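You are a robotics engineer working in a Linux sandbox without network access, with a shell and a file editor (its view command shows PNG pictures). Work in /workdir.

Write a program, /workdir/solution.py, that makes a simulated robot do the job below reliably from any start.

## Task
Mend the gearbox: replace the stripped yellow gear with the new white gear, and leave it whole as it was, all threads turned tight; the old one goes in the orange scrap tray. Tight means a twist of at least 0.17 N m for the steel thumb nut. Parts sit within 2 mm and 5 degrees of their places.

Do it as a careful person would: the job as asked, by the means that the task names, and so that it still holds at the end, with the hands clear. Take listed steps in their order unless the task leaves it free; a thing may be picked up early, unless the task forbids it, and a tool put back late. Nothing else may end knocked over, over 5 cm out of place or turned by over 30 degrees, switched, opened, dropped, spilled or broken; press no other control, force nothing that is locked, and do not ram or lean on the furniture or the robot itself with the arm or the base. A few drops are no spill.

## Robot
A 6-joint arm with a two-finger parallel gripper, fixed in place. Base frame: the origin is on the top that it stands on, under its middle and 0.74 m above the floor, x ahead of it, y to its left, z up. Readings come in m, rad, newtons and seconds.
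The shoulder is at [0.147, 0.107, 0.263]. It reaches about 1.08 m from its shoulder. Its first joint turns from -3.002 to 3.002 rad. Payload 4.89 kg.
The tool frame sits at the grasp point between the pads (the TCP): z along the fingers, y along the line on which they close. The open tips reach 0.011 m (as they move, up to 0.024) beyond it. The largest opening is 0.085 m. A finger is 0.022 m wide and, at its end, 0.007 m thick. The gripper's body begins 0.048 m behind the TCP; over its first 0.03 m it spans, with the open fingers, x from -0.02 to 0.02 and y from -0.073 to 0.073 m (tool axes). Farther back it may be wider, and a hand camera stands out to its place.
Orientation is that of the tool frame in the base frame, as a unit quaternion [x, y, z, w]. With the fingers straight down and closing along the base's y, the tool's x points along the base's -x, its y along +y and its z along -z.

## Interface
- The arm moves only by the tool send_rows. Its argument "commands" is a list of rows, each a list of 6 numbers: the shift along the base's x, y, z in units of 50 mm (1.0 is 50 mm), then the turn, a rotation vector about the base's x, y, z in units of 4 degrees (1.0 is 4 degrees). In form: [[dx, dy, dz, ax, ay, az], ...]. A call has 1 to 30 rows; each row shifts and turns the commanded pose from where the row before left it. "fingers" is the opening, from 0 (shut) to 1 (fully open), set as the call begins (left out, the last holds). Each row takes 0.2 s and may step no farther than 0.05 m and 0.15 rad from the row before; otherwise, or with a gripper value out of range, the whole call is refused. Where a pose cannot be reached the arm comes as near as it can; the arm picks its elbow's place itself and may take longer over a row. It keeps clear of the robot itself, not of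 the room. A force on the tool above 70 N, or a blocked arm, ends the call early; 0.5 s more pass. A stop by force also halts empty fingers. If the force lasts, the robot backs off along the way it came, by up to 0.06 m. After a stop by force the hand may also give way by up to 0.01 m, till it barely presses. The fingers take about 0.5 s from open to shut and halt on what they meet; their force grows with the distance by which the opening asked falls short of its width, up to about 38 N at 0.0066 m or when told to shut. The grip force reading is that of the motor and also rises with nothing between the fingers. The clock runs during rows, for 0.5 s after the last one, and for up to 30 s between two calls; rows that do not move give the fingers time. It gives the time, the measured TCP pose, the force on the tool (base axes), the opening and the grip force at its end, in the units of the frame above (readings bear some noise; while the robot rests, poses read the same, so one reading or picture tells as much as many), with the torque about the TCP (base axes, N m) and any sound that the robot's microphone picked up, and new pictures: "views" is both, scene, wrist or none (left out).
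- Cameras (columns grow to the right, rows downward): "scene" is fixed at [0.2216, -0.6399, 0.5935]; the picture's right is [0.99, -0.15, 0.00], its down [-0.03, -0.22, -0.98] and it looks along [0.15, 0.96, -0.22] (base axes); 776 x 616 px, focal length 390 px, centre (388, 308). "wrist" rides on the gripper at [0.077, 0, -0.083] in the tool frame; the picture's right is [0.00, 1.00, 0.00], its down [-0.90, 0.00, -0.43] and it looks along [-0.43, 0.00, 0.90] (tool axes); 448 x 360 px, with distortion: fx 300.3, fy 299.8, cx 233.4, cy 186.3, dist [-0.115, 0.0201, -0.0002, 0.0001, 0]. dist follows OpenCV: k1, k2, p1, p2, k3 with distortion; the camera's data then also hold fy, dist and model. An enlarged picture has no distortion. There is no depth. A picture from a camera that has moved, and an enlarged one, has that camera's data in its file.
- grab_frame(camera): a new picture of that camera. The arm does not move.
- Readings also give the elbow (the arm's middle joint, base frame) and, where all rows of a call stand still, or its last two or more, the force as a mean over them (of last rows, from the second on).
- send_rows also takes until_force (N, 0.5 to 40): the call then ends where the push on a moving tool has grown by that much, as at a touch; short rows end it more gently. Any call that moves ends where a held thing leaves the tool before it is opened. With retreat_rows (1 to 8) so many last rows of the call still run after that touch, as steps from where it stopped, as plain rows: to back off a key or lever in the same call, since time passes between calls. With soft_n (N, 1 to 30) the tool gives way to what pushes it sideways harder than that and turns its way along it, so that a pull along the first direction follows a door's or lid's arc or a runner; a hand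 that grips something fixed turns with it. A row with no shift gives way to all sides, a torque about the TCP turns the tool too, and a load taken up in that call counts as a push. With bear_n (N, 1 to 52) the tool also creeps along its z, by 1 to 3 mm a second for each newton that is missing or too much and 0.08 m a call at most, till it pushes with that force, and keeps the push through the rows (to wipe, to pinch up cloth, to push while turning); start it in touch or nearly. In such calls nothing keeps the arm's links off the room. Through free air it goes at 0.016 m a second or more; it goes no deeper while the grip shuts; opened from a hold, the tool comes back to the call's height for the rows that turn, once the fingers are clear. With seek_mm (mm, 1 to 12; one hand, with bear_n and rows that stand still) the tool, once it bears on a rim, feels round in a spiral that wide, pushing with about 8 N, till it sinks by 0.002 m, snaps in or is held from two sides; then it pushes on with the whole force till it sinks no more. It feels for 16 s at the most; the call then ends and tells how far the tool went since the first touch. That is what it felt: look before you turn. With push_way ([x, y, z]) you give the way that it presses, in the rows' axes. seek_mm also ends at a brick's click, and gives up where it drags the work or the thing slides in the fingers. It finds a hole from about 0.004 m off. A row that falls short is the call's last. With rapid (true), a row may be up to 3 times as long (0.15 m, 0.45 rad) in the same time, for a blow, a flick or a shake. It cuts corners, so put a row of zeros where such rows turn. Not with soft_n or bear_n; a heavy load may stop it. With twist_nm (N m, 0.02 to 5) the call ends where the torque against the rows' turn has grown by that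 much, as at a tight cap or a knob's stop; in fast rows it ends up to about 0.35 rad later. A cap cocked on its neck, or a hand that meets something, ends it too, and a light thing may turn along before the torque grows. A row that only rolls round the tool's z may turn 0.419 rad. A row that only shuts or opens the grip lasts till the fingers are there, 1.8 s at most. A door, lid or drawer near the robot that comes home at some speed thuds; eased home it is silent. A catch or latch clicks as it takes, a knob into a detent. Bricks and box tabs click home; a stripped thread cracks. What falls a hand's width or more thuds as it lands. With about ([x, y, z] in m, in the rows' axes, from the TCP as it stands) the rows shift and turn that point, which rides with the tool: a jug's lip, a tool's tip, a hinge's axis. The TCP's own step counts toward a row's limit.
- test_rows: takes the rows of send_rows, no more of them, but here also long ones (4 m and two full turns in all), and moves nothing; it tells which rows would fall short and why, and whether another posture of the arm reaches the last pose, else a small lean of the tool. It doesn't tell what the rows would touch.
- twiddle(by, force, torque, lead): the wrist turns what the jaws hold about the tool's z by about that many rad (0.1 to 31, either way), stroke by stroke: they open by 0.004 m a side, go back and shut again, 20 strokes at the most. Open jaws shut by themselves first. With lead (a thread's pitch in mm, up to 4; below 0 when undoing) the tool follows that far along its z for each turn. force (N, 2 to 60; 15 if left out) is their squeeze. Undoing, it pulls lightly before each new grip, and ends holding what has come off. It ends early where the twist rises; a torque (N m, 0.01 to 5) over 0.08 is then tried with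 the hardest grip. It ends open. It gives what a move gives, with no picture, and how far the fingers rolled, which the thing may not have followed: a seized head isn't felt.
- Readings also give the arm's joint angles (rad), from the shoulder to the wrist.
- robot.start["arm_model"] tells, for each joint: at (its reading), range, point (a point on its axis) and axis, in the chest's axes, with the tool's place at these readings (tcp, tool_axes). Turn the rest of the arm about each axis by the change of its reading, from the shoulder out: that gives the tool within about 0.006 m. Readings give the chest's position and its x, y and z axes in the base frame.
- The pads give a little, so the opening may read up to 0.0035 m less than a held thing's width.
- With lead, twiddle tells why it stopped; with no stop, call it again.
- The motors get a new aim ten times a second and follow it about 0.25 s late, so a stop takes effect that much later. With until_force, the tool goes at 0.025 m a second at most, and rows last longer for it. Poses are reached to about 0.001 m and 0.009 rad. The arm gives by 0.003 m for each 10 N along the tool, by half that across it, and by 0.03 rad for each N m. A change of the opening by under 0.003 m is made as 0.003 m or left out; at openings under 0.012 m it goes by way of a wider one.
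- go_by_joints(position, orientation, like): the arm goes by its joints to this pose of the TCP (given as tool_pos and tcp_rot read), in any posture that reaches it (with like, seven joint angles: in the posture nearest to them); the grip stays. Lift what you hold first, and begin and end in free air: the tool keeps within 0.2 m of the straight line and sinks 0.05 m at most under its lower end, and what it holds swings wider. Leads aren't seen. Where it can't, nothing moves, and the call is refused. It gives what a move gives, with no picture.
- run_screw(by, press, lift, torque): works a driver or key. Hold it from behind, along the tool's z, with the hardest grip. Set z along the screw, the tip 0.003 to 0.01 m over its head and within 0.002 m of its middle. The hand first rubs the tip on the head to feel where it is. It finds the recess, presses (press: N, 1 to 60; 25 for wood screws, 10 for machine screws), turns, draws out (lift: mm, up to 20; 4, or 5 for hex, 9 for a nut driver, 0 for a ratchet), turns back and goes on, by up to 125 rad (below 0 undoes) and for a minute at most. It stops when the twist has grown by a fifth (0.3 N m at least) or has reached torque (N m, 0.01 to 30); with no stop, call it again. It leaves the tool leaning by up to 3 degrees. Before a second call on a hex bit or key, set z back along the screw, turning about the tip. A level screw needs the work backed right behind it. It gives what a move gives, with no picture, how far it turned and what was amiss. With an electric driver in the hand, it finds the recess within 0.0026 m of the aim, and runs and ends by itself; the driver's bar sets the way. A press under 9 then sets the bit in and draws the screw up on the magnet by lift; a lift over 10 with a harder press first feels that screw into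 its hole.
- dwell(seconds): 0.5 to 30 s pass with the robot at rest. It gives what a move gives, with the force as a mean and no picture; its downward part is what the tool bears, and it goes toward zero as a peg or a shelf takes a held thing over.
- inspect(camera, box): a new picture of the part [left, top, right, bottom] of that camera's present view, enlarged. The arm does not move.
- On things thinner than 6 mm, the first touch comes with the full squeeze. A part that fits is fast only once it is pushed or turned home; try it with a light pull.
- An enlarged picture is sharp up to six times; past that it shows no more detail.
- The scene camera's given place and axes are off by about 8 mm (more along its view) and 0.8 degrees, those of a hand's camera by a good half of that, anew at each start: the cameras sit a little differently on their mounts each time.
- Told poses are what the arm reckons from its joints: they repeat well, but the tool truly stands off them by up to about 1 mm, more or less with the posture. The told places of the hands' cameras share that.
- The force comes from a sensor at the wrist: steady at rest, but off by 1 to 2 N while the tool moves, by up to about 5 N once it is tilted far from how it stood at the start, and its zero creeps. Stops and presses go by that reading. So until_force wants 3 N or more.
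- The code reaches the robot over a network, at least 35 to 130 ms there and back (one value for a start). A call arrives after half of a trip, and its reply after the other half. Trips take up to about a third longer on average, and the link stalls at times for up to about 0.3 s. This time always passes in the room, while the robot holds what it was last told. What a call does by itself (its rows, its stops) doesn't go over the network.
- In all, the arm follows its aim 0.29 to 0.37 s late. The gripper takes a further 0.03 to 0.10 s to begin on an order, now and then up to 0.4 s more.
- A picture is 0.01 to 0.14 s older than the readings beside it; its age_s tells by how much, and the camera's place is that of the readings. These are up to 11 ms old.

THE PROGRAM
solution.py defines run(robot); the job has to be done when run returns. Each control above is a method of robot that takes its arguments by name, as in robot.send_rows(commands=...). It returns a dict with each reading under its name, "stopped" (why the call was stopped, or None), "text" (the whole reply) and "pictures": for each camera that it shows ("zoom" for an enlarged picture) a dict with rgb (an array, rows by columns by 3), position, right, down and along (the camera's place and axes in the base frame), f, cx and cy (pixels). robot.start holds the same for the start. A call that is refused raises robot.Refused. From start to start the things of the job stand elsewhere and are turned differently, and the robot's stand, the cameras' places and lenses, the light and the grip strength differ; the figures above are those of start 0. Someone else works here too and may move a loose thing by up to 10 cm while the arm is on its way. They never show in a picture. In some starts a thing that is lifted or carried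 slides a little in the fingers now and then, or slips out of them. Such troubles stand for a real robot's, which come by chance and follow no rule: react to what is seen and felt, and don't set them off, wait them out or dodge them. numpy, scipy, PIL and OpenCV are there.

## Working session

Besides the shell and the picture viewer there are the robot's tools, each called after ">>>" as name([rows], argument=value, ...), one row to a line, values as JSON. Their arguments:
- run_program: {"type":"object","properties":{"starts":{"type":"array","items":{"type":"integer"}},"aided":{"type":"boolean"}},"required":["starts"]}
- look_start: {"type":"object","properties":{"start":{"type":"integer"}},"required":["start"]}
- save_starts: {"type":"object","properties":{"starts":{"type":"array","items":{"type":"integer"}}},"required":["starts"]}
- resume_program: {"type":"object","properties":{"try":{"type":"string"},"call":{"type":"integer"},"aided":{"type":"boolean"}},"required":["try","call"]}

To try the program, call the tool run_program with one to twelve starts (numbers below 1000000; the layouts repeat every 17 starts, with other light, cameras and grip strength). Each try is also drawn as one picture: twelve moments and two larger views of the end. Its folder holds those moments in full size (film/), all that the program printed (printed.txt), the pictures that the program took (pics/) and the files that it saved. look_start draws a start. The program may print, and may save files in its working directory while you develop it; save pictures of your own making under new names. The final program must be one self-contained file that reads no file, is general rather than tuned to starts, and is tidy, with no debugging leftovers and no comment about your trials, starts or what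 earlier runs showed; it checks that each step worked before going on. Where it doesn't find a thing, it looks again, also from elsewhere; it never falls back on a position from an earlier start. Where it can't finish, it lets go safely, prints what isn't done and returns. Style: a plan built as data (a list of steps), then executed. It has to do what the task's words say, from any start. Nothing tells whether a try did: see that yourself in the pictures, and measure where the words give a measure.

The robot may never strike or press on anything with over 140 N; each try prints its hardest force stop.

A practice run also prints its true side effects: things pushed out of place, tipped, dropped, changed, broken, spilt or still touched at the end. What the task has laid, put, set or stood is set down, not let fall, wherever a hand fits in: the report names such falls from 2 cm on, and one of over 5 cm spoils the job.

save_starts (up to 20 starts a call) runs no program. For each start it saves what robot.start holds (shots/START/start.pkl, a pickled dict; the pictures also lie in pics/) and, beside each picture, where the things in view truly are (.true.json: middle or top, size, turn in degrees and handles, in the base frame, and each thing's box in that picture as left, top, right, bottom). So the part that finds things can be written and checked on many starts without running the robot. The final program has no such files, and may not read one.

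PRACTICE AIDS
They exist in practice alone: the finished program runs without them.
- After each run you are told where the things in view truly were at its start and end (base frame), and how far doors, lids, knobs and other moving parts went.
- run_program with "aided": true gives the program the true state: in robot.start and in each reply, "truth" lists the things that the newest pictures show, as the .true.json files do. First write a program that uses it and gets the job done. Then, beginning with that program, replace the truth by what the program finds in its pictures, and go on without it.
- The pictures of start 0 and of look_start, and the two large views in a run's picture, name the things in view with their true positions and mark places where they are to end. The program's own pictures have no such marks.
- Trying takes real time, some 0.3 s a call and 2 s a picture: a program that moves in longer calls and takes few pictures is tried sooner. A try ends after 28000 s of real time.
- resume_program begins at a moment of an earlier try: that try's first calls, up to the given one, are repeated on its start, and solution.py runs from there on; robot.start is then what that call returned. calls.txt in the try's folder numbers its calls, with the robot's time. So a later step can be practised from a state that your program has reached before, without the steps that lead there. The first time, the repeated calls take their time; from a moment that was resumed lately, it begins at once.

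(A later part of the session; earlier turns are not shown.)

```bash
cd /workdir && cat src/p2_vision.py
```

```text
# ---------------------------------------------------------------- seeing

first = itemgetter(0)
COARSE_PIXEL = 1.0


def edge_flow(image):
    """Each pixel's edge direction as the cosine and sine of twice its angle, fading out where there is no edge."""
    smooth = cv2.GaussianBlur(image, (0, 0), 0.8)
    right, down = (cv2.Sobel(smooth, cv2.CV_32F, *order, scale=0.125) for order in ((1, 0), (0, 1)))
    power = (right ** 2 + down ** 2).sum(2, keepdims=True)
    flow = np.dstack([(right ** 2 - down ** 2).sum(2), 2 * (right * down).sum(2)])
    return flow / (power + np.float32(4 + 6 * np.percentile(power, 30)))


def doubled(normals):
    return np.column_stack([normals[:, 0] ** 2 - normals[:, 1] ** 2, 2 * normals.prod(1)])


def sample(image, pixels):
    pixels = pixels.astype(np.float32)
    return cv2.remap(image, pixels[..., 0], pixels[..., 1], cv2.INTER_CUBIC, borderMode=cv2.BORDER_REPLICATE)


def hidden(points, eye, bodies):
    """Which points the eye can't see for the bodies, given as pairs of a pose and its solids."""
    covered = np.zeros(len(points), bool)
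    for place, solids in bodies:
        start = mapped(inverse(place), points)
        way = mapped(inverse(place), eye) - start + 1e-6
        way /= np.linalg.norm(way, axis=1, keepdims=True)
        for solid in solids:
            offset = start - solid.middle
            faces = np.stack([(side * solid.half - offset) / way for side in (-1, 1)])
            enter, leave = np.maximum(faces.min(0).max(1), 0), faces.max(0).min(1)
            if solid.round:
                slope = (way[:, :2] ** 2).sum(1)
                nearest = -(offset[:, :2] * way[:, :2]).sum(1) / slope
                outside = ((offset[:, :2] ** 2).sum(1) - solid.half[0] ** 2) / slope
                span = np.sqrt(np.maximum(nearest ** 2 - outside, 0))
                enter, leave = np.maximum(enter, nearest - span), np.minimum(leave, nearest + span)
            covered |= leave - enter > 0.5
    return covered


class View:
    """A picture with its camera. The mount is the camera's true pose within the told one."""

    def __init__(self, picture, mount, bodies=()):
        axes = np.array([picture['right'], picture['down'], picture['along']]).T
        self.told = pose(1000 * np.array(picture['position']), Rotation.from_matrix(axes).as_rotvec())
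        self.mount = mount
        self.bodies = list(bodies)
        self.rgb = np.asarray(picture['rgb'])
        self.size = np.array(self.rgb.shape[1::-1])
        self.focal = np.array([picture['f'], picture.get('fy', picture['f'])])
        self.centre = np.array([picture['cx'], picture['cy']]) - 0.5
        self.bend = np.array(picture.get('dist', np.zeros(5)), float)
        self.image = cv2.GaussianBlur(self.rgb.astype(np.float32), (0, 0), 0.6)
        self.flow = edge_flow(self.rgb.astype(np.float32))
        self.sharp = True

    def coarse(self, point):
        """A smaller copy, in which the teeth of a wheel at this point melt into a smooth side."""
        small, scale = copy(self), min(1.0, np.linalg.norm(point - self.frame[:3, 3]) / self.focal[0] / COARSE_PIXEL)
        small.image = cv2.resize(self.image, None, fx=scale, fy=scale, interpolation=cv2.INTER_AREA)
        small.flow, small.size, small.sharp = edge_flow(small.image), np.array(small.image.shape[1::-1]), False
        small.focal, small.centre = scale * self.focal, scale * (self.centre + 0.5) - 0.5
        return small

    @property
    def frame(self):
        return self.told @ self.mount

    def project(self, points):
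        local = mapped(inverse(self.frame), points)
        flat = local[..., :2] / np.maximum(local[..., 2:], 1.0)
        square = np.minimum((flat ** 2).sum(-1, keepdims=True), 2.0)
        return flat * (1 + self.bend[0] * square + self.bend[1] * square ** 2) * self.focal + self.centre

    def on_level(self, pixels, z):
        """The points of height z that these pixels show."""
        lens = np.array([[self.focal[0], 0, self.centre[0]], [0, self.focal[1], self.centre[1]], [0, 0, 1]])
        flat = cv2.undistortPoints(np.array(pixels, float).reshape(-1, 1, 2), lens, self.bend)[:, 0]
        rays = np.column_stack([flat, np.ones(len(flat))]) @ self.frame[:3, :3].T
        return self.frame[:3, 3] + rays * (z - self.frame[2, 3]) / np.minimum(rays[:, 2:], -1e-3)

    def shows(self, points, bodies=()):
        pixels = self.project(points)
        inside = ((pixels > 3) & (pixels < self.size - 4)).all(1)
        return inside & ~hidden(points, self.frame[:3, 3], self.bodies + list(bodies))

    def plan(self, place, z, cells, grain):
        """The picture as seen square on to the plane of height z in a pose, with its origin in the middle."""
        x, y = np.meshgrid(*[np.arange(-cells, cells + 1) * grain] * 2)
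        pixels = self.project(mapped(place, np.dstack([x, y, np.full_like(x, z)])))
        stride = np.linalg.norm(pixels[cells, cells] - pixels[cells, cells + 1])
        return sample(cv2.GaussianBlur(self.image, (0, 0), min(0.4 * stride, 5)), pixels)

    def facing(self, shape, place):
        """The edges of those faces of a shape that are turned to the camera."""
        heights = shape.edges[:, 2]
        return shape.edges[(mapped(inverse(place), self.frame[:3, 3])[2] > heights) == (heights > UNDERSIDE)]

    def outline(self, shape, place, bodies=()):
        """The edges of a shape that are in sight, and their normals in the picture."""
        edges = self.facing(shape, place) if self.sharp else shape.edges
        edges = edges[self.shows(mapped(place, edges[:, :3]), [(place, shape.solids), *bodies])]
        points = edges[:, :3]
        ahead = points + polar(0.1, edges[:, 3] + np.pi / 2, 0, 0)[:, :3]
        along = self.project(mapped(place, ahead)) - self.project(mapped(place, points))
        return points, along[:, ::-1] * (1, -1) / np.linalg.norm(along, axis=1, keepdims=True)

    def agreement(self, shape, place, bodies=()):
        """How well the picture's edges follow a shape: near 0 by chance, 1 at best."""
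        points, normals = self.outline(shape, place, bodies)
        if len(points) < 20:
            return 0.0
        flow = sample(self.flow, self.project(mapped(place, points))[None])[0]
        return float((flow * doubled(normals)).sum(1).mean())

    def match(self, shape, place, span, bodies=()):
        """For each edge point in sight, the picture's edge within span pixels: point, pixel, normal and weight."""
        points, normals = self.outline(shape, place, bodies)
        if not len(points):
            return points, normals, normals, np.zeros(0)
        pixels = self.project(mapped(place, points))
        steps = np.arange(-span - 1, span + 1.01, 0.5)
        line = pixels[:, None] + normals[:, None] * steps[:, None]
        profile = sum(sample(self.image, line + side * normals[:, None, ::-1] * (1, -1)) for side in (-0.7, 0, 0.7))
        slope, steps = np.linalg.norm(profile[:, 2:] - profile[:, :-2], axis=2) / 3, steps[1:-1]
        best = np.clip((slope * np.exp(-0.5 * (steps / span) ** 2)).argmax(1), 1, len(steps) - 2)
        before, peak, after = (slope[np.arange(len(points)), best + k] for k in (-1, 0, 1))
        offset = steps[best] + 0.5 * np.clip(0.5 * (before - after) / np.minimum(before - 2 * peak + after, -1e-6), -1, 1)
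        return points, pixels + normals * offset[:, None], normals, np.clip((peak - 2) / 10, 0, 1)


def misfit(view, matches, place):
    points, pixels, normals, weights = matches
    return ((view.project(mapped(place, points)) - pixels) * normals).sum(1) * weights


def search(view, shape, guess, reach, yaws, grain, count=1):
    """Slide and turn a shape in the plane of its guessed pose; the best poses with their scores, best first."""
    half = int(radius_of(shape) / grain) + 1
    spread = int(reach / grain)
    facing = view.facing(shape, guess)
    heights = np.unique(facing[:, 2])
    flows = [edge_flow(view.plan(guess, z, half + spread, grain)) for z in heights]
    scores = np.zeros((len(yaws), 2 * spread + 1, 2 * spread + 1), np.float32)
    for score, yaw in zip(scores, yaws):
        for z, flow in zip(heights, flows):
            edges = facing[facing[:, 2] == z]
            cells = np.rint(mapped(level(yaw=yaw), edges[:, :3]) / grain).astype(int) + half
            stamp = np.zeros((2 * half + 1, 2 * half + 1, 2), np.float32)
            np.add.at(stamp, (cells[:, 1], cells[:, 0]), polar(1, 2 * (edges[:, 3] + yaw), 0, 0)[:, :2])
            score += cv2.matchTemplate(flow, stamp, cv2.TM_CCORR) / len(facing)
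    best, turn, found = scores.max(0), scores.argmax(0), []
    for _ in range(count):
        row, column = np.unravel_index(best.argmax(), best.shape)
        shift = level((column - spread) * grain, (row - spread) * grain, 0, yaws[turn[row, column]])
        found.append((float(best[row, column]), guess @ shift))
        cv2.circle(best, (int(column), int(row)), int(10 / grain), -1, -1)
    return found


FLAT = (10, 10, 0, 0, 0, 1)          # how far a fit may move x, y, z and turn about each of them
FREE = (10, 10, 5, 0.3, 0.3, 1)


def fit(views, shape, place, slack=FLAT, spans=(3, 2, 1.5), bodies=()):
    """The pose near this one at which the shape lies best on the edges of all views."""
    slack = np.array(slack, float)
    free = slack > 0

    def moved(values):
        change = np.zeros(6)
        change[free] = values * slack[free]
        return place @ pose(change[:3], change[3:])

    def errors(values):
        return np.concatenate([values] + [misfit(view, each, moved(values)) for view, each in zip(views, matches)])

    values = np.zeros(free.sum())
    for span in spans:
        matches = [view.match(shape, moved(values), span, bodies) for view in views]
        values = least_squares(errors, values, loss='cauchy', f_scale=span / 3, max_nfev=10).x
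    return moved(values)


def turns(shape, grain, span=2 * np.pi):
    """Yaws within a span that cover the ways in which a shape can lie, as finely as the grain asks."""
    span = min(span, shape.period)
    count = int(span * radius_of(shape) / (1.8 * grain)) + 1
    return (np.arange(count) - count // 2) * span / count


def tints(colours):
    """For each tint, which of these colours have it."""
    red, green, blue = np.moveaxis(colours + 5.0, -1, 0)
    found = {'red': red > 1.6 * green, 'blue': (blue > 2.1 * red) & (blue > 1.25 * green)}
    found['yellow'] = (red > 1.6 * blue) & ~found['red']
    found['grey'] = ~(found['red'] | found['blue'] | found['yellow'])
    found['orange'] = (red > 1.4 * green) & (green > 1.15 * blue)
    found['green'] = (green > 1.15 * red) & (green > 1.02 * blue) & (green < 2.2 * red)
    return found


def chroma(colours):
    return colours / (colours.sum(-1, keepdims=True) + 1e-3)


def blobs(mask, least):
    """The pixels of each patch in a mask that has at least so many, largest first."""
    count, labels = cv2.connectedComponents(mask.astype(np.uint8))
    sizes = np.bincount(labels.ravel())
    order = sorted(range(1, count), key=lambda label: -sizes[label])
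    return [np.argwhere(labels == label)[:, ::-1] for label in order if sizes[label] >= least]


def long_way(sides, angle):
    """The yaw of the longer side of a rectangle as OpenCV gives it."""
    return np.radians(angle + 90 * (sides[1] > sides[0]))


def has_tint(view, part, place):
    """Whether the picture has the part's colour where the part would be."""
    points = mapped(place, ring(part.rim, 0.4 * part.width)[:, :3])
    return bool(tints(np.median(sample(view.image, view.project(points)[None])[0], axis=0))[part.tint])


def likeness(view, part, place, bodies=()):
    """How well the picture shows a part in a pose; nothing for a wrong colour, or for a nut with its boss up."""
    if not has_tint(view, part, place) or part.threaded and view.agreement(UPTURNED_BOSS, place) > 0.33:
        return 0.0
    return view.agreement(part.shape, place, bodies)


def pin_down(view, part, guess, reach, slack=FLAT, bodies=()):
    """The score and exact pose of a part that lies within reach of the guess and in about its plane."""
    grain = max(0.3, radius_of(part.shape) / 100)
    yaws = turns(part.shape, grain, 0.3 if part is COVER else 1.0)
    place = search(view, part.shape, guess, reach, np.append(yaws, yaws + np.pi) if part is COVER else yaws, grain)[0][1]
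    place = fit([view], part.shape, place, slack, bodies=bodies)
    return likeness(view, part, place, bodies), place


def leanings(most, step):
    steps = np.arange(-12, 13) * step
    return [pose(turn=(x, y, 0)) for x in steps for y in steps if np.hypot(x, y) <= most]


ANYHOW = [side for lean in leanings(1.62, 0.2) for side in (lean, flipped(lean, 0))]


def slide(view, shape, place, reach):
    """Slide a shape's outline across the picture; the best score and the pose there."""
    points, normals = view.outline(shape, place)
    if len(points) < 20:
        return 0.0, place
    eye, middle = view.frame[:3, 3], mapped(place, points.mean(0))
    spread = int(reach * view.focal[0] / np.linalg.norm(middle - eye))
    cells = np.rint(view.project(mapped(place, points))).astype(int)
    (left, top), (wide, high) = cells.min(0), np.ptp(cells, axis=0) + 1
    stamp = np.zeros((high, wide, 2), np.float32)
    np.add.at(stamp, (cells[:, 1] - top, cells[:, 0] - left), doubled(normals) / len(points))
    flow = cv2.copyMakeBorder(view.flow, *[spread] * 4, cv2.BORDER_CONSTANT)
    window = flow[top:top + high + 2 * spread, left:left + wide + 2 * spread]
    _, score, _, peak = cv2.minMaxLoc(cv2.matchTemplate(window, stamp, cv2.TM_CCORR))
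    found = view.on_level([view.project(middle) + peak - spread], middle[2])[0]
    return score, pose(eye, np.cross(unit(middle - eye), unit(found - eye))) @ pose(-eye) @ place


def hunt(view, part, guess, leans, depths, reach, count, bodies=()):
    """The likeliest rough poses of a part near the guess that has one of the leans and may be nearer or farther."""
    middle = part.middle(guess)
    view, sight = view.coarse(middle), unit(middle - view.frame[:3, 3])
    starts = [pose(middle + depth * sight) @ lean @ level(z=-part.waist, yaw=yaw_of(guess) + yaw)
              for lean in leans if abs(lean[:3, 2] @ sight) > 0.3
              for depth in depths for yaw in turns(part.rough, 2.5, 0.15)]
    tries = sorted((slide(view, part.rough, start, reach) for start in starts), key=first)
    return [fit([view], part.rough, place, FREE, bodies=bodies) for _, place in tries[-count:]]


def make_out(views, part, guess, bodies):
    """Scores and poses of a part that lies in any way near the guess; a score is one that most of the views give."""
    coarse, tries, found = [view.coarse(part.middle(guess)) for view in views], [], []
    for view in views:
        for place in hunt(view, part, guess, ANYHOW, (-24, 0, 24), 35, 6, bodies):
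            place = fit(coarse, part.rough, place, FREE, (8, 5, 3, 2), bodies)
            tries.append((sum(each.agreement(part.rough, place, bodies) for each in coarse), place))
    for _, rough in sorted(tries, key=first)[-4:]:
        for place in (rough, flipped(rough, part.waist)):
            front = max(views, key=lambda view: abs(place[:3, 2] @ unit(place[:3, 3] - view.frame[:3, 3])))
            place = fit(views, part.shape, pin_down(front, part, place, 1, bodies=bodies)[1], FREE, bodies=bodies)
            if part in (COVER, DISC) and place[2, 2] < 0:       # their two faces are alike
                place = flipped(place, part.waist)
            fine = np.median([likeness(view, part, place, bodies) for view in views])
            bold = np.median([view.agreement(part.rough, place, bodies) for view in coarse])
            found.append(((fine + bold) / 2 if fine > 0.2 else fine, place))
    return found


def spot_parts(view, part, near, heights, taken):
    """Poses near another where the part may lie level, likeliest first, leaving out the points that are taken."""
    grain = max(1.2, radius_of(part.rough) / 35)
    tries = []
    for z in heights:
        tries += search(view, part.rough, level(*near[:2, 3], z), 230, turns(part.rough, grain), grain, 12)
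    tries = [(score + 0.3 * has_tint(view, part, place), place) for score, place in tries]
    eye, spots = view.frame[:3, 3], []
    sights = [unit(point - eye) for point in taken]
    for _, place in sorted(tries, key=first, reverse=True):
        top = mapped(place, part.rim * UP)
        if view.shows(top[None])[0] and all(np.linalg.norm(unit(top - eye) - other) > 0.025 for other in sights):
            sights.append(unit(top - eye))
            spots.append(place)
    return spots


def spot_gearbox(view):
    """The gearbox's pose if the picture shows it, found by its blue cover with the red disc on it."""
    colours = tints(view.image)
    mask = cv2.morphologyEx((colours['blue'] | colours['red']).astype(np.uint8), cv2.MORPH_CLOSE, np.ones((3, 3)))
    found = []
    for pixels in blobs(mask, 150)[:6]:
        points = view.on_level(pixels, COVER.seat[2, 3] + COVER.rim)[:, :2]
        axis = np.linalg.eigh(np.cov(points.T))[1][:, 1]
        for side in (-1, 1):
            guess = level(*points.mean(0), 0, np.arctan2(side * axis[1], side * axis[0]))
            score, place = search(view, GEARBOX, guess, 35, np.radians(np.arange(-7.5, 8, 1.5)), 1.5)[0]
            if score > 0.3 and has_tint(view, DISC, place @ DISC.seat):
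                found.append((score, place))
    return max(found, key=first)[1] if found else None


def spot_tray(view):
    """The scrap tray's pose if the picture shows the whole of it."""
    for pixels in blobs(tints(view.image)['orange'], 1500)[:2]:
        middle, sides, angle = cv2.minAreaRect(view.on_level(pixels, 33)[:, :2].astype(np.float32))
        if np.abs(np.sort(sides) - (101, 111)).max() < 7:
            return fit([view], TRAY, level(*middle, 0, long_way(sides, angle)))
    return None


def calibrate(views, guess):
    """The wrist camera's mount and the pose of the whole gearbox, from views of it from several sides."""
    marks = (DISC, FIRST_NUT, SECOND_NUT)
    points = np.array([part.seat[:3, 3] + part.rim * UP for part in marks])
    spots = []
    for view in views:
        near = search(view, GEARBOX, guess, 25, np.radians([-3, -1.5, 0, 1.5, 3]), 1.0)[0][1]
        found = [search(view, part.rough, near @ part.seat, 8, [0], 0.4)[0] for part in marks]
        pixels = view.project([mapped(place, part.rim * UP) for part, (_, place) in zip(marks, found)])
        spots.append((points, pixels, np.array([[score > 0.3] for score, _ in found])))
    slack = np.array([5, 5, 5, 0.01, 0.01, 0.01, 20, 20, 0.2, 0.1])

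    def adopt(values):
        change = values * slack
        for view in views:
            view.mount = pose(change[:3], change[3:6])
        return guess @ level(*change[6:])

    def spot_errors(values):
        place = adopt(values)
        return np.concatenate([values] + [((view.project(mapped(place, points)) - pixels) * seen).ravel()
                                          for view, (points, pixels, seen) in zip(views, spots)])

    def edge_errors(values):
        place = adopt(values)
        return np.concatenate([3 * values] + [misfit(view, each, place) for view, each in zip(views, matches)])

    values = least_squares(spot_errors, np.zeros(10), loss='soft_l1').x
    for span in (3, 2, 2, 1.5):
        matches = [view.match(GEARBOX, adopt(values), span) for view in views]
        values = least_squares(edge_errors, values, loss='cauchy', f_scale=span / 3, max_nfev=10).x
    place = adopt(values)
    return views[0].mount, place
```

```bash
cd /workdir && cat src/p3_arm.py
```

```text
# ---------------------------------------------------------------- the arm and its camera

DOWN = np.diag([-1.0, 1.0, -1.0, 1.0])      # turns an upright pose into a tool pose with the fingers down, and back
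TRAVEL = 137.0                              # at this height the tool and what it holds clear all on the board
FULL_OPENING = 85.0
WRIST_RANGE = 2.95


class Mishap(Exception):
    """Something didn't go as meant; the step can be tried afresh."""


class OutOfReach(Mishap):
    """The arm fell short of a pose."""


class Stuck(Exception):
    """The job can't go on."""


def hand_yaw(tool):
    return yaw_of(tool @ DOWN)


def azimuth(matrix):
    return np.arctan2(matrix[1, 3], matrix[0, 3])


def tip_reach(opening):
    """How far the fingertips stand out beyond the TCP: the fingers swing on 57 mm links."""
    return np.sqrt(57.15 ** 2 - (opening / 2 - 4.9) ** 2) - 33.35


def hand_solids(opening):
    """Boxes round the fingers, the palm and the camera, in the tool frame."""
    half = opening / 2
    tiers = [(tip_reach(opening), 11, 4), (0, 11, 6.5), (-20, 14, 12)]
    fingers = [block(0, side * (half + y), -48, z, x, y) for z, x, y in tiers for side in (-1, 1)]
    return fingers + [block(0, 0, -110, -44, 20, half + 30), block(80, 0, -110, -60, 20, 22)]


def hand_points(opening):
    """Points on the front of the hand and round the wrist, in the tool frame."""
    front = [solid.middle + solid.half * (x, y, 1) for solid in hand_solids(opening) for x in (-1, 0, 1) for y in (-1, 1)]
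    return np.vstack([front] + [ring(z, 62, points=12)[:, :3] for z in (-110, -240)])


def clearance(points, bodies):
    """The least distance from the points to the bodies or to anything under them."""
    least = np.inf
    for place, solids in bodies:
        local = mapped(inverse(place), points)
        for solid in solids:
            offset = local - solid.middle
            beyond = np.column_stack([np.abs(offset[:, :2]), offset[:, 2]]) - solid.half
            if solid.round:
                beyond = np.column_stack([np.linalg.norm(offset[:, :2], axis=1) - solid.half[0], beyond[:, 2]])
            least = min(least, (np.linalg.norm(np.maximum(beyond, 0), axis=1) + np.minimum(beyond.max(1), 0)).min())
    return least


class Arm:
    def __init__(self, robot):
        self.robot = robot
        self.reading = robot.start
        self.aim = self.tool        # the commanded pose
        self.held = None
        self.headroom = 0.0         # how much higher than usual the held part has to be carried
        self.backdrop = []          # what may stand behind the board
        self.mount = np.eye(4)
        self.lens = View(robot.start['pictures']['wrist'], self.mount)
        self.camera = inverse(self.tool) @ self.lens.told

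    @property
    def tool(self):
        return pose(1000 * np.array(self.reading['tool_pos']), Rotation.from_quat(self.reading['tcp_rot']).as_rotvec())

    @property
    def opening(self):
        return 1000 * self.reading['gripper_width']

    def check_hold(self):
        if self.held and self.opening < self.held.width - 5:
            part, self.held = self.held, None
            raise Mishap(f'the {part.name} slipped out of the fingers')

    def rows(self, poses):
        return [np.append((end - start)[:3, 3] / 50, np.degrees(turn_between(start, end)) / 4).tolist()
                for start, end in zip([self.aim, *poses], poses)]

    def safe(self, poses):
        """Whether the hand keeps off the backdrop on its way through the poses."""
        gaps = [clearance(mapped(each, hand_points(self.opening)), self.backdrop) for each in [self.aim, *poses]]
        return min(gaps) >= min(gaps[0], 0) - 1

    def reaches(self, target, *further):
        above = lifted(target, max(0.0, TRAVEL - target[2, 3]))
        poses = self.route(above)[::4] + [above, target, *further]
        return self.safe(poses) and 'would fall short' not in self.robot.test_rows(commands=self.rows(poses))

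    def follow(self, poses, **options):
        """Run through the poses, one a row; true if the arm was stopped on the way."""
        for start in range(0, len(poses), 30):
            batch = poses[start:start + 30]
            self.reading = self.robot.send_rows(commands=self.rows(batch), **options)
            self.aim = batch[-1]
            short = 'out of reach' in self.reading['text']
            if short or self.reading['stopped']:
                self.aim = self.tool
                break
        self.check_hold()
        if short:
            raise OutOfReach('the arm could not reach where it was sent')
        return bool(self.reading['stopped'])

    def wrist_angle(self, target):
        """About where the last joint would stand with the tool at the target."""
        swing = wrapped(azimuth(target) - azimuth(self.aim))
        return wrapped(self.reading['joint angles'][-1] + swing - hand_yaw(target) + hand_yaw(self.aim))

    def route(self, target, step=35.0):
        """Poses on the straight way to the target, turning the way that the wrist allows."""
        start = self.aim
        spin = self.reading['joint angles'][-1] + wrapped(azimuth(target) - azimuth(start)) - self.wrist_angle(target)
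        shift, lean = target[:3, 3] - start[:3, 3], turn_between(start, level(yaw=-spin) @ target)
        count = int(1.3 * max(np.linalg.norm(shift) / step, (abs(spin) + np.linalg.norm(lean)) / 0.14)) + 2
        paces = np.minimum(np.minimum(np.arange(count), np.arange(count)[::-1]) + 1, 1 + count / 6)
        poses = []
        for share in np.cumsum(paces) / paces.sum():
            poses.append(level(yaw=share * spin) @ pose(turn=share * lean) @ start)
            poses[-1][:3, 3] = start[:3, 3] + share * shift
        return poses + [target]

    def move(self, target, step=35.0):
        """Go to the target through free air."""
        poses = self.route(target, step)
        if not self.safe(poses):
            raise OutOfReach('the hand would touch what stands behind the board')
        if self.follow(poses):
            raise Mishap(f'the arm was stopped: {self.reading["stopped"]}')
        drift = inverse(self.aim) @ self.tool
        self.aim = self.aim @ pose(0.3 * drift[:3, 3], 0.3 * turn_between(np.eye(4), drift))

    def feel(self, target, step, force):
        """Creep to a target that is turned like the tool; true if it met this force on the way."""
        start = self.aim
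        shift, turn = target[:3, 3] - start[:3, 3], turn_between(start, target)
        count = int(max(np.linalg.norm(shift) / step, np.linalg.norm(turn) / 0.05)) + 1
        shares = np.arange(1, count + 1) / count
        poses = [pose(start[:3, 3] + share * shift, share * turn) @ pose(-start[:3, 3]) @ start for share in shares]
        return self.follow(poses + [target], until_force=force)

    def wiggle(self, radius):
        """Press down lightly and circle, so that a held part finds its way past an edge."""
        circle = ring(-1.5, radius, points=8)[:, :3].tolist()
        self.follow([level(*shift) @ self.aim for shift in [circle[0]] + 2 * circle + [(0, 0, -1.5)]], until_force=14)

    def rise(self, height=TRAVEL, step=25.0):
        if self.aim[2, 3] < height - 3:
            self.move(lifted(self.aim, height - self.aim[2, 3]), step)

    def travel(self, target):
        """Up, across and gently down to the target; true if something was met on the way down."""
        height = max(TRAVEL + (self.headroom if self.held else 0.0), target[2, 3])
        self.rise(height)
        above = lifted(target, height - target[2, 3])
        self.move(above, 25.0 if self.held else 40.0)
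        return height > target[2, 3] + 0.5 and self.feel(target, 5, 8)

    def swing(self, target):
        """Go by the joints to a target high above the tables; false if there is no way."""
        self.rise(target[2, 3])
        try:
            self.reading = self.robot.go_by_joints(position=(target[:3, 3] / 1000).tolist(),
                                                   orientation=Rotation.from_matrix(target[:3, :3]).as_quat().tolist(),
                                                   like=list(self.reading['joint angles']))
        except self.robot.Refused:
            return False
        self.aim = self.tool if self.reading['stopped'] else target
        return True

    def set_fingers(self, opening):
        self.held = None
        self.follow([self.aim] * 4, fingers=min(1.0, opening / FULL_OPENING))

    def twiddle(self, **options):
        self.reading = self.robot.twiddle(**options)
        self.aim = self.tool
        return self.reading['stopped'] or ''

    def gaze(self, point, distance, yaw, lean):
        """The tool pose, at this yaw and lean, from which the camera has the point in the middle of its picture."""
        tool = level(yaw=yaw) @ pose(turn=(0, lean, 0)) @ DOWN
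        tool[:3, 3] = np.asarray(point) - mapped(tool @ self.camera, distance * UP)
        return tool

    def view(self, picture):
        half = self.opening / 2
        fingers = [block(0, side * (half + 12), -60, tip_reach(self.opening), 11.5, 12.5) for side in (-1, 1)]
        return View(picture, self.mount, [(self.tool, fingers)])

    def look(self):
        return self.view(self.robot.grab_frame(camera='wrist')['pictures']['wrist'])

    def zoom(self, point, radius):
        """An enlarged picture of all within the radius of a point."""
        lens = self.lens
        lens.told, lens.mount = self.tool @ self.camera, self.mount
        share = np.clip(2 * radius * lens.focal[1] / np.linalg.norm(point - lens.frame[:3, 3]) / lens.size[1], 1 / 6, 1)
        size = np.rint(share * lens.size)
        corner = np.clip(np.rint(lens.project(point) - size / 2), 0, lens.size - size)
        box = [int(value) for value in (*corner, *(corner + size))]
        return self.view(self.robot.inspect(camera='wrist', box=box)['pictures']['zoom'])
```

```bash
cd /workdir && sed -n 1,340p src/p4_job.py
```

```text
# ---------------------------------------------------------------- the job

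TIP_GAP = 2.0           # fingertips stay this far above the underside of what they grip
MARGIN = 14.0           # the fingers come down this much wider than the part,
TIGHT_MARGIN = 6.0      # or this much where there is little room
STANDOFF = 30.0         # from so far back the fingers come in along their own direction
GAPS = (18, 10, 3)      # round the parts laid aside: the widest that there is room for
PITCH = 1.0             # of the thumb nuts' thread
TIGHT = 0.24            # N m
MAP_CELL, MAP_CELLS = 2.0, 200
MAP = np.dstack(np.broadcast_arrays(*np.meshgrid(*[np.arange(-MAP_CELLS, MAP_CELLS + 1) * MAP_CELL] * 2), BOARD_TOP))
LEANS = (-0.65, 1.0)    # how far the hand may lean near the board, with its camera down and with it up
ATTEMPTS = 10

# how far along a part the fingers grip it, how far they lean from its axis, and how far their tips pass its waist
Hold = namedtuple('Hold', 'offset lean depth')
# tool: its pose; room: the least distance from the hand to other things
Grip = namedtuple('Grip', 'tool opening hold room')


def square(part):
    """The usual hold on a part."""
    return Hold(0.0, 0.0, part.waist - TIP_GAP - (1.0 if part.threaded else 0.0))


def holding(part, hold, yaw):
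    """The tool's pose in a part that it has this hold on."""
    slant = pose(turn=(0, hold.lean, 0))
    return level(hold.offset, 0, part.waist, yaw) @ slant @ level(z=tip_reach(part.width) - hold.depth) @ DOWN


def leftover(hold):
    """How far from upright a part stays when it is set down from this hold."""
    return hold.lean - np.clip(hold.lean, *LEANS)


class Job:
    def __init__(self, robot):
        self.robot = robot
        self.arm = Arm(robot)
        self.housing = None                 # its pose; the origin is on the table under its middle
        self.bench = None                   # the housing's pose at the outset, which the board's map is drawn in
        self.facing = 0.0                   # the hand's usual yaw in the housing: 0 or pi
        self.seated = [YELLOW, *STACK]
        self.loose = {}                     # the pose where each loose part was last seen
        self.kept = {}                      # the spot kept free for each part that is yet to come off
        self.hold = None                    # on the part in the hand
        self.tray = None
        self.board = None                   # for each cell of the map, whether it is bare board
        self.green = None                   # the board's colour
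        self.ground = []                    # the board and the table
        self.in_reach = {}                  # for points of the board, whether the arm gets there
        self.tried = []                     # the tool's poses in the grips that have failed on the present part

    # ---- what is where

    @property
    def yaw(self):
        """The hand's usual yaw."""
        return yaw_of(self.housing) + self.facing

    def place_of(self, part):
        return self.housing @ part.seat if part in self.seated else self.loose.get(part)

    def note_loose(self, part, place):
        self.loose[part] = place
        if part in self.seated:
            self.seated.remove(part)

    def note_seated(self, part):
        self.loose.pop(part, None)
        if part not in self.seated:
            self.seated.append(part)

    def bodies(self, *without):
        parts = [part for part in (*self.seated, *self.loose) if part not in without]
        bodies = [(self.housing, HOUSING.solids)] + [(self.place_of(part), part.shape.solids) for part in parts]
        return bodies + ([] if self.tray is None else [(self.tray, TRAY.solids)])

    def possible(self, part, place):
        """Whether a part can rest in this pose: not afloat, not sunk into anything fixed, not where another one is."""
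        outline, around = mapped(place, part.shape.edges[:, :3]), self.ground + self.arm.backdrop
        others = [other.middle(self.place_of(other)) for other in (*self.seated, *self.loose) if other is not part]
        return (clearance(outline, self.bodies(part) + around) < 6
                and clearance(outline, self.bodies(part, *self.loose) + around) > -4
                and all(np.linalg.norm(middle - part.middle(place)) > 4 for middle in others))

    def over(self, place):
        """The tool at travel height and at its usual yaw above a pose."""
        return level(place[0, 3], place[1, 3], max(TRAVEL, place[2, 3] + 50), self.yaw) @ DOWN

    def held_place(self):
        """Where the held part is if it hasn't slid in the fingers."""
        return self.arm.tool @ inverse(holding(self.arm.held, self.hold, self.facing))

    def bare(self, points):
        """Which of these points lay over bare board at the outset."""
        cells = np.rint(mapped(inverse(self.bench), points)[:, :2] / MAP_CELL).astype(int) + MAP_CELLS
        return self.board[tuple(np.clip(cells, 0, 2 * MAP_CELLS).T[::-1])]

    def hover(self, place, yaw=0.0, lean=0.2, distance=340):
        """Bring the camera high above a pose, or as near to that as is safe."""
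        x, y, z = mapped(inverse(self.bench), place[:3, 3])
        point = mapped(self.bench, (np.clip(x, -260, 260), np.clip(y, -140, 20), z))
        with suppress(OutOfReach):
            self.arm.travel(self.arm.gaze(point, distance, yaw_of(self.bench) + self.facing + yaw, lean))

    def overviews(self, near=None, yaw=0.0):
        """Pictures of the whole board and the poses that they are of, beginning near a pose."""
        stations = [self.bench @ level(x, -20, BOARD_TOP) for x in (0, 220, -220)]
        for station in stations if near is None else [level(*near[:2, 3], BOARD_TOP)] + stations:
            self.hover(station, yaw)
            yield station, self.arm.look()

    def find_housing(self):
        """Measure the housing's pose from where the hand is; look further afield if it has been moved."""
        arm = self.arm
        for attempt in range(4):
            if attempt > 1:
                self.hover(self.bench, 0.5 * (attempt - 2))
            view = arm.look()
            if arm.held:
                view.bodies.append((self.held_place(), arm.held.shape.solids))
            reach, span = (12, 0.14) if attempt == 0 else (130, np.pi / 2)
            place = search(view, HOUSING, self.housing, reach, turns(HOUSING, 1.0, span), 1.0)[0][1]
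            stack = [(place @ part.seat, part.shape.solids) for part in self.seated]
            place = fit([view], HOUSING, place, bodies=stack)
            score = view.agreement(HOUSING, place, stack)
            dev('housing', self, view, HOUSING, place, score)
            if score > 0.5:
                moved, self.housing = apart(place, self.housing), place
                return attempt < 2 and moved < 12
        raise Stuck('the gearbox is not to be seen')

    def come_over(self, part):
        """Bring the hand above a part's seat, measuring the housing afresh on the way."""
        ahead = np.cos(self.facing)
        station = level(ahead * min(ahead * part.seat[0, 3], -11))      # from here the camera sees the near end too
        for _ in range(4):
            self.arm.travel(self.over(self.housing @ station))
            if self.find_housing():
                return self.arm.travel(self.over(self.housing @ part.seat))
        raise Stuck('the gearbox does not stay in one place')

    def examine(self, part, guess, reach):
        """The part's pose if an enlarged picture shows it near the guess and in its plane, or else None."""
        view = self.arm.zoom(mapped(guess, part.rim * UP), radius_of(part.shape) + reach + 4)
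        bodies = self.bodies(part)
        score, place = pin_down(view, part, guess, reach, bodies=bodies)
        free_score, free_place = pin_down(view, part, place, 1.5, FREE, bodies)
        if free_score > score + 0.12:
            off = inverse(place) @ free_place
            score = free_score if abs(off[2, 3]) < 1.5 and tilt_of(off) < 0.07 else 0.0
        dev('examine ' + part.name, self, view, part.shape, place, score)
        return place if score > part.sure and self.possible(part, place) else None

    def study(self, part, guess):
        """The part's pose if pictures from several sides show it, lying in any way, near the guess; or else None."""
        views = []
        for yaw, lean in [(0, 0.4)] + [(yaw, -0.3) for yaw in np.radians([0, 45, 90, 135])]:
            self.hover(guess, yaw, lean, 310)
            views.append(self.arm.zoom(part.middle(guess), radius_of(part.shape) + 40))
        found = make_out(views, part, guess, self.bodies(part))
        score, place = max(((score * self.possible(part, place), place) for score, place in found), key=first)
        dev('study ' + part.name, self, views, part.shape, place, score, guess)
        return place if score > 0.42 else None

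    def sits(self, part):
        """Whether the part is on its seat, seen with the hand above it."""
        seat = self.housing @ part.seat
        place = self.examine(part, seat, 4)
        return (place is not None and np.linalg.norm((place - seat)[:3, 3]) < 1.5
                and (part is not COVER or abs(wrapped(yaw_of(place) - yaw_of(seat))) < 0.05))

    def patches(self, view, part):
        """The poses of what a picture shows on the board other than the board and the things that are known."""
        plain = np.linalg.norm(chroma(view.plan(self.bench, BOARD_TOP, MAP_CELLS, MAP_CELL)) - self.green, axis=2) < 0.04
        seen = np.zeros(self.board.shape, np.uint8)
        seen[self.board] = view.shows(mapped(self.bench, MAP[self.board]), self.bodies(part))
        odd = cv2.morphologyEx(cv2.erode(seen, np.ones((5, 5))) & ~plain, cv2.MORPH_OPEN, np.ones((2, 2)))
        boxes = [cv2.minAreaRect(MAP[cells[:, 1], cells[:, 0], :2].astype(np.float32)) for cells in blobs(odd, 25)]
        return [self.bench @ level(*middle, BOARD_TOP + 8, long_way(sides, angle)) for middle, sides, angle in boxes[:3]]

    def sightings(self, part):
        """Search for a loose part, giving its pose or None after each close look."""
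        known = [self.loose[part]] if part in self.loose else []
        taken = [mapped(self.place_of(other), other.rim * UP)
                 for other in (*self.seated, *self.loose) if other is not part and other is not COVER]
        for yaw in (0.0, np.pi / 2):
            patches, hints, studied = [], [], []
            for station, view in self.overviews(*known, yaw=yaw):
                spots = [spot for spot in spot_parts(view, part, station, (BOARD_TOP, 45, 80), taken)
                         if clearance(spot[None, :3, 3], self.arm.backdrop) > 0][:2]
                dev('spots ' + part.name, self, view, part.rough, (spots + [station])[0], 0)
                for spot in spots:
                    top = view.on_level(view.project(mapped(spot, part.rim * UP)), BOARD_TOP + part.rim)[0]
                    yield self.examine(part, level(*top[:2], BOARD_TOP, yaw_of(spot)), 12)
                patches, hints = patches + self.patches(view, part), hints + spots[:1]
            on_gearbox = [self.housing @ level(x, 0, 65) for x in (0, -50, 50)]
            for guess in patches + known + hints[:1] + on_gearbox + hints[1:]:
                if all(np.linalg.norm((guess - other)[:3, 3]) > 20 for other in studied):
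                    studied.append(guess)
                    yield self.study(part, guess)

    def look_for(self, part):
        place = next((place for place in self.sightings(part) if place is not None), None)
        if place is None:
            raise Stuck(f'the {part.name} is not to be seen')
        self.loose[part] = place

    def confirm(self, part):
        """Come above a loose part and measure its pose there; false if it isn't seen where it was."""
        guess, place = self.loose[part], None
        if tilt_of(guess) < 0.5:
            tool = self.best_grip(part, guess).tool
            with suppress(OutOfReach):
                self.arm.travel(tool @ level(z=max(TRAVEL - tool[2, 3], 30) / tool[2, 2]))
                place = self.examine(part, guess, 10)
        self.loose[part] = guess if place is None else place
        return place is not None

    def locate(self, part):
        """Find a part and measure its pose."""
        if part in self.seated or not self.confirm(part):
            self.come_over(part)
            if self.sits(part):
                self.note_seated(part)
            else:
                self.note_loose(part, self.place_of(part))
                self.look_for(part)
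                self.confirm(part)
        return self.place_of(part)

    def find_tray(self):
        near = None if self.tray is None else level(*self.tray[:2, 3], 0, yaw_of(self.bench) + self.facing) @ level(70)
        for yaw in (0.0, np.pi / 2):
            for _, view in self.overviews(near, yaw):
                tray = spot_tray(view)
                if tray is not None:
                    dev('tray', self, view, TRAY, tray, view.agreement(TRAY, tray))
                    self.tray = tray
                    return
        raise Stuck('the scrap tray is not to be seen')

    def in_hand(self):
        """The held part's pose in the tool frame."""
        arm, part, guess = self.arm, self.arm.held, self.held_place()
        view = arm.zoom(mapped(guess, part.rim * UP), min(radius_of(part.shape), 45) + 8)
        score, place = max((pin_down(view, part, lifted(guess, -drop), 7, FREE) for drop in (0, 3)), key=first)
        dev('in hand ' + part.name, self, view, part.shape, place, score)
        return inverse(arm.tool) @ place if score > part.sure else None

    # ---- taking and laying down

    def grips(self, part, place):
        """The holds that the hand can take on a loose part, each with the tool's pose and the pads' skew to its sides."""
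        if part is COVER:
            ways = [(self.facing + skew, abs(skew)) for skew in (-0.2, -0.1, 0.0, 0.1, 0.2)]
            holds = [square(part)._replace(offset=offset) for offset in range(-60, 61, 10)]
        else:
            ways = [(self.yaw - yaw_of(place) + turn, 0.0) for turn in np.radians(np.arange(0, 360, 15))]
            holds = [square(part)]
        holds += [Hold(0.0, lean, depth) for lean in np.radians(np.arange(-168, 181, 12)) if lean for depth in (0, 3, 6)]
        for hold, (yaw, skew) in product(holds, ways):
            tool = place @ holding(part, hold, yaw)
            if (tilt_of(tool @ DOWN) < -LEANS[0] and abs(self.arm.wrist_angle(tool)) < WRIST_RANGE
                    and not any(apart(tool, old) < 7 and abs(tool[:3, 1] @ old[:3, 1]) > 0.9 for old in self.tried)):
                yield hold, tool, skew

    def best_grip(self, part, place):
        """The grip on a loose part that has room for the hand and is nearest to the usual one."""
        obstacles, pins, rated = self.bodies(part) + self.arm.backdrop, mapped(self.housing, PINS), []
        for (hold, tool, skew), margin in product(self.grips(part, place), (MARGIN, TIGHT_MARGIN)):
            opening = part.width + margin
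            room = min(8, clearance(mapped(tool, hand_points(opening)), obstacles),
                       clearance(pins, [(tool, hand_solids(opening))]) - 3,
                       8 * clearance(mapped(tool, hand_points(part.width)), self.ground))
            tips = [(x, side * (opening / 2 + y), tip_reach(opening))
                    for x in range(-12, 13, 3) for y in (2, 5, 8) for side in (-1, 1)]
            merit = 10 * min(room, 1.5) + room + margin + 20 * self.bare(mapped(tool, tips)).mean() + 60 * (room > 1)
            merit -= abs(hold.offset) / 2 + 100 * skew + 40 * abs(tool[2, 1]) + abs(wrapped(hand_yaw(tool) - self.yaw))
            if hold.lean:
                merit -= 36 - min(hold.depth, 4) + 3 * abs(hold.lean) + 25 * abs(leftover(hold))
            rated.append((merit, Grip(tool, opening, hold, room)))
        for _, grip in sorted(rated, key=first, reverse=True)[:60]:
            if self.arm.reaches(grip.tool @ level(z=-STANDOFF), grip.tool):
                return grip
        return Grip(self.over(place), part.width + MARGIN, square(part), -np.inf)

    def drag_clear(self, part, place):
        """Press the shut fingers on a part that they can't get round, and slide it away from what is near."""
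        arm, obstacles = self.arm, self.bodies(part) + self.arm.backdrop
        outline, middle = mapped(place, part.shape.edges[:, :3]), part.middle(place)
        top = outline[np.linalg.norm(outline[:, :2] - middle[:2], axis=1) < 20, 2].max()
        shift = max(ring(0, 30, points=12)[:, :3],
                    key=lambda shift: np.mean([clearance(piece + shift, obstacles) for piece in np.array_split(outline, 8)]))
        tool = level(*middle[:2], top + tip_reach(0), self.yaw) @ DOWN
        arm.set_fingers(0)
        if not arm.travel(lifted(tool, 10)) and arm.feel(lifted(tool, -10), 1, 4):
            arm.feel(lifted(arm.aim, -3.5), 1, 15)
            arm.feel(level(*shift) @ arm.aim, 2, 15)
            self.loose[part], self.tried = level(*shift) @ place, []
        dev('dragged', self)
        arm.rise()

    def close_in(self, tool):
        """Bring the open fingers down round a part."""
        arm = self.arm
        if arm.travel(tool @ level(z=-STANDOFF)) or arm.feel(tool, 4, 8) or (inverse(tool) @ arm.tool)[2, 3] < -2:
            raise Mishap('the fingers met something on their way down')

    def take(self, part):
        """Find a part, take the usual hold on it and lift it clear."""
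        arm = self.arm
        place = self.locate(part)
        stud = self.stud_under(part, place)
        if stud or part in self.seated:
            grip = Grip(place @ holding(part, square(part), self.facing), part.width + MARGIN, square(part), np.inf)
        else:
            grip = self.best_grip(part, place)
        dev('grip %s opening %d room %.1f' % (np.round(grip.hold, 2), grip.opening, grip.room), self)
        if grip.room < 0.5:
            self.drag_clear(part, place)
            raise Mishap(f'the fingers had no room round the {part.name}')
        self.tried.append(grip.tool)
        arm.set_fingers(grip.opening)
        if stud:
            self.unscrew(part, stud, place[2, 3])
        else:
            self.close_in(grip.tool)
            arm.set_fingers(0)
        if abs(arm.opening - part.width) > 1.2:
            raise Mishap(f'the fingers missed the {part.name}')
        dev('gripped ' + part.name, self)
        arm.held, self.hold, self.tried = part, grip.hold, []
        arm.headroom = 0.0 if grip.hold == square(part) and tilt_of(place) < 0.1 else 30.0
        self.note_loose(part, place)
        arm.rise(max(TRAVEL + arm.headroom, arm.aim[2, 3] + 20), 12.0)
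        del self.loose[part]
```

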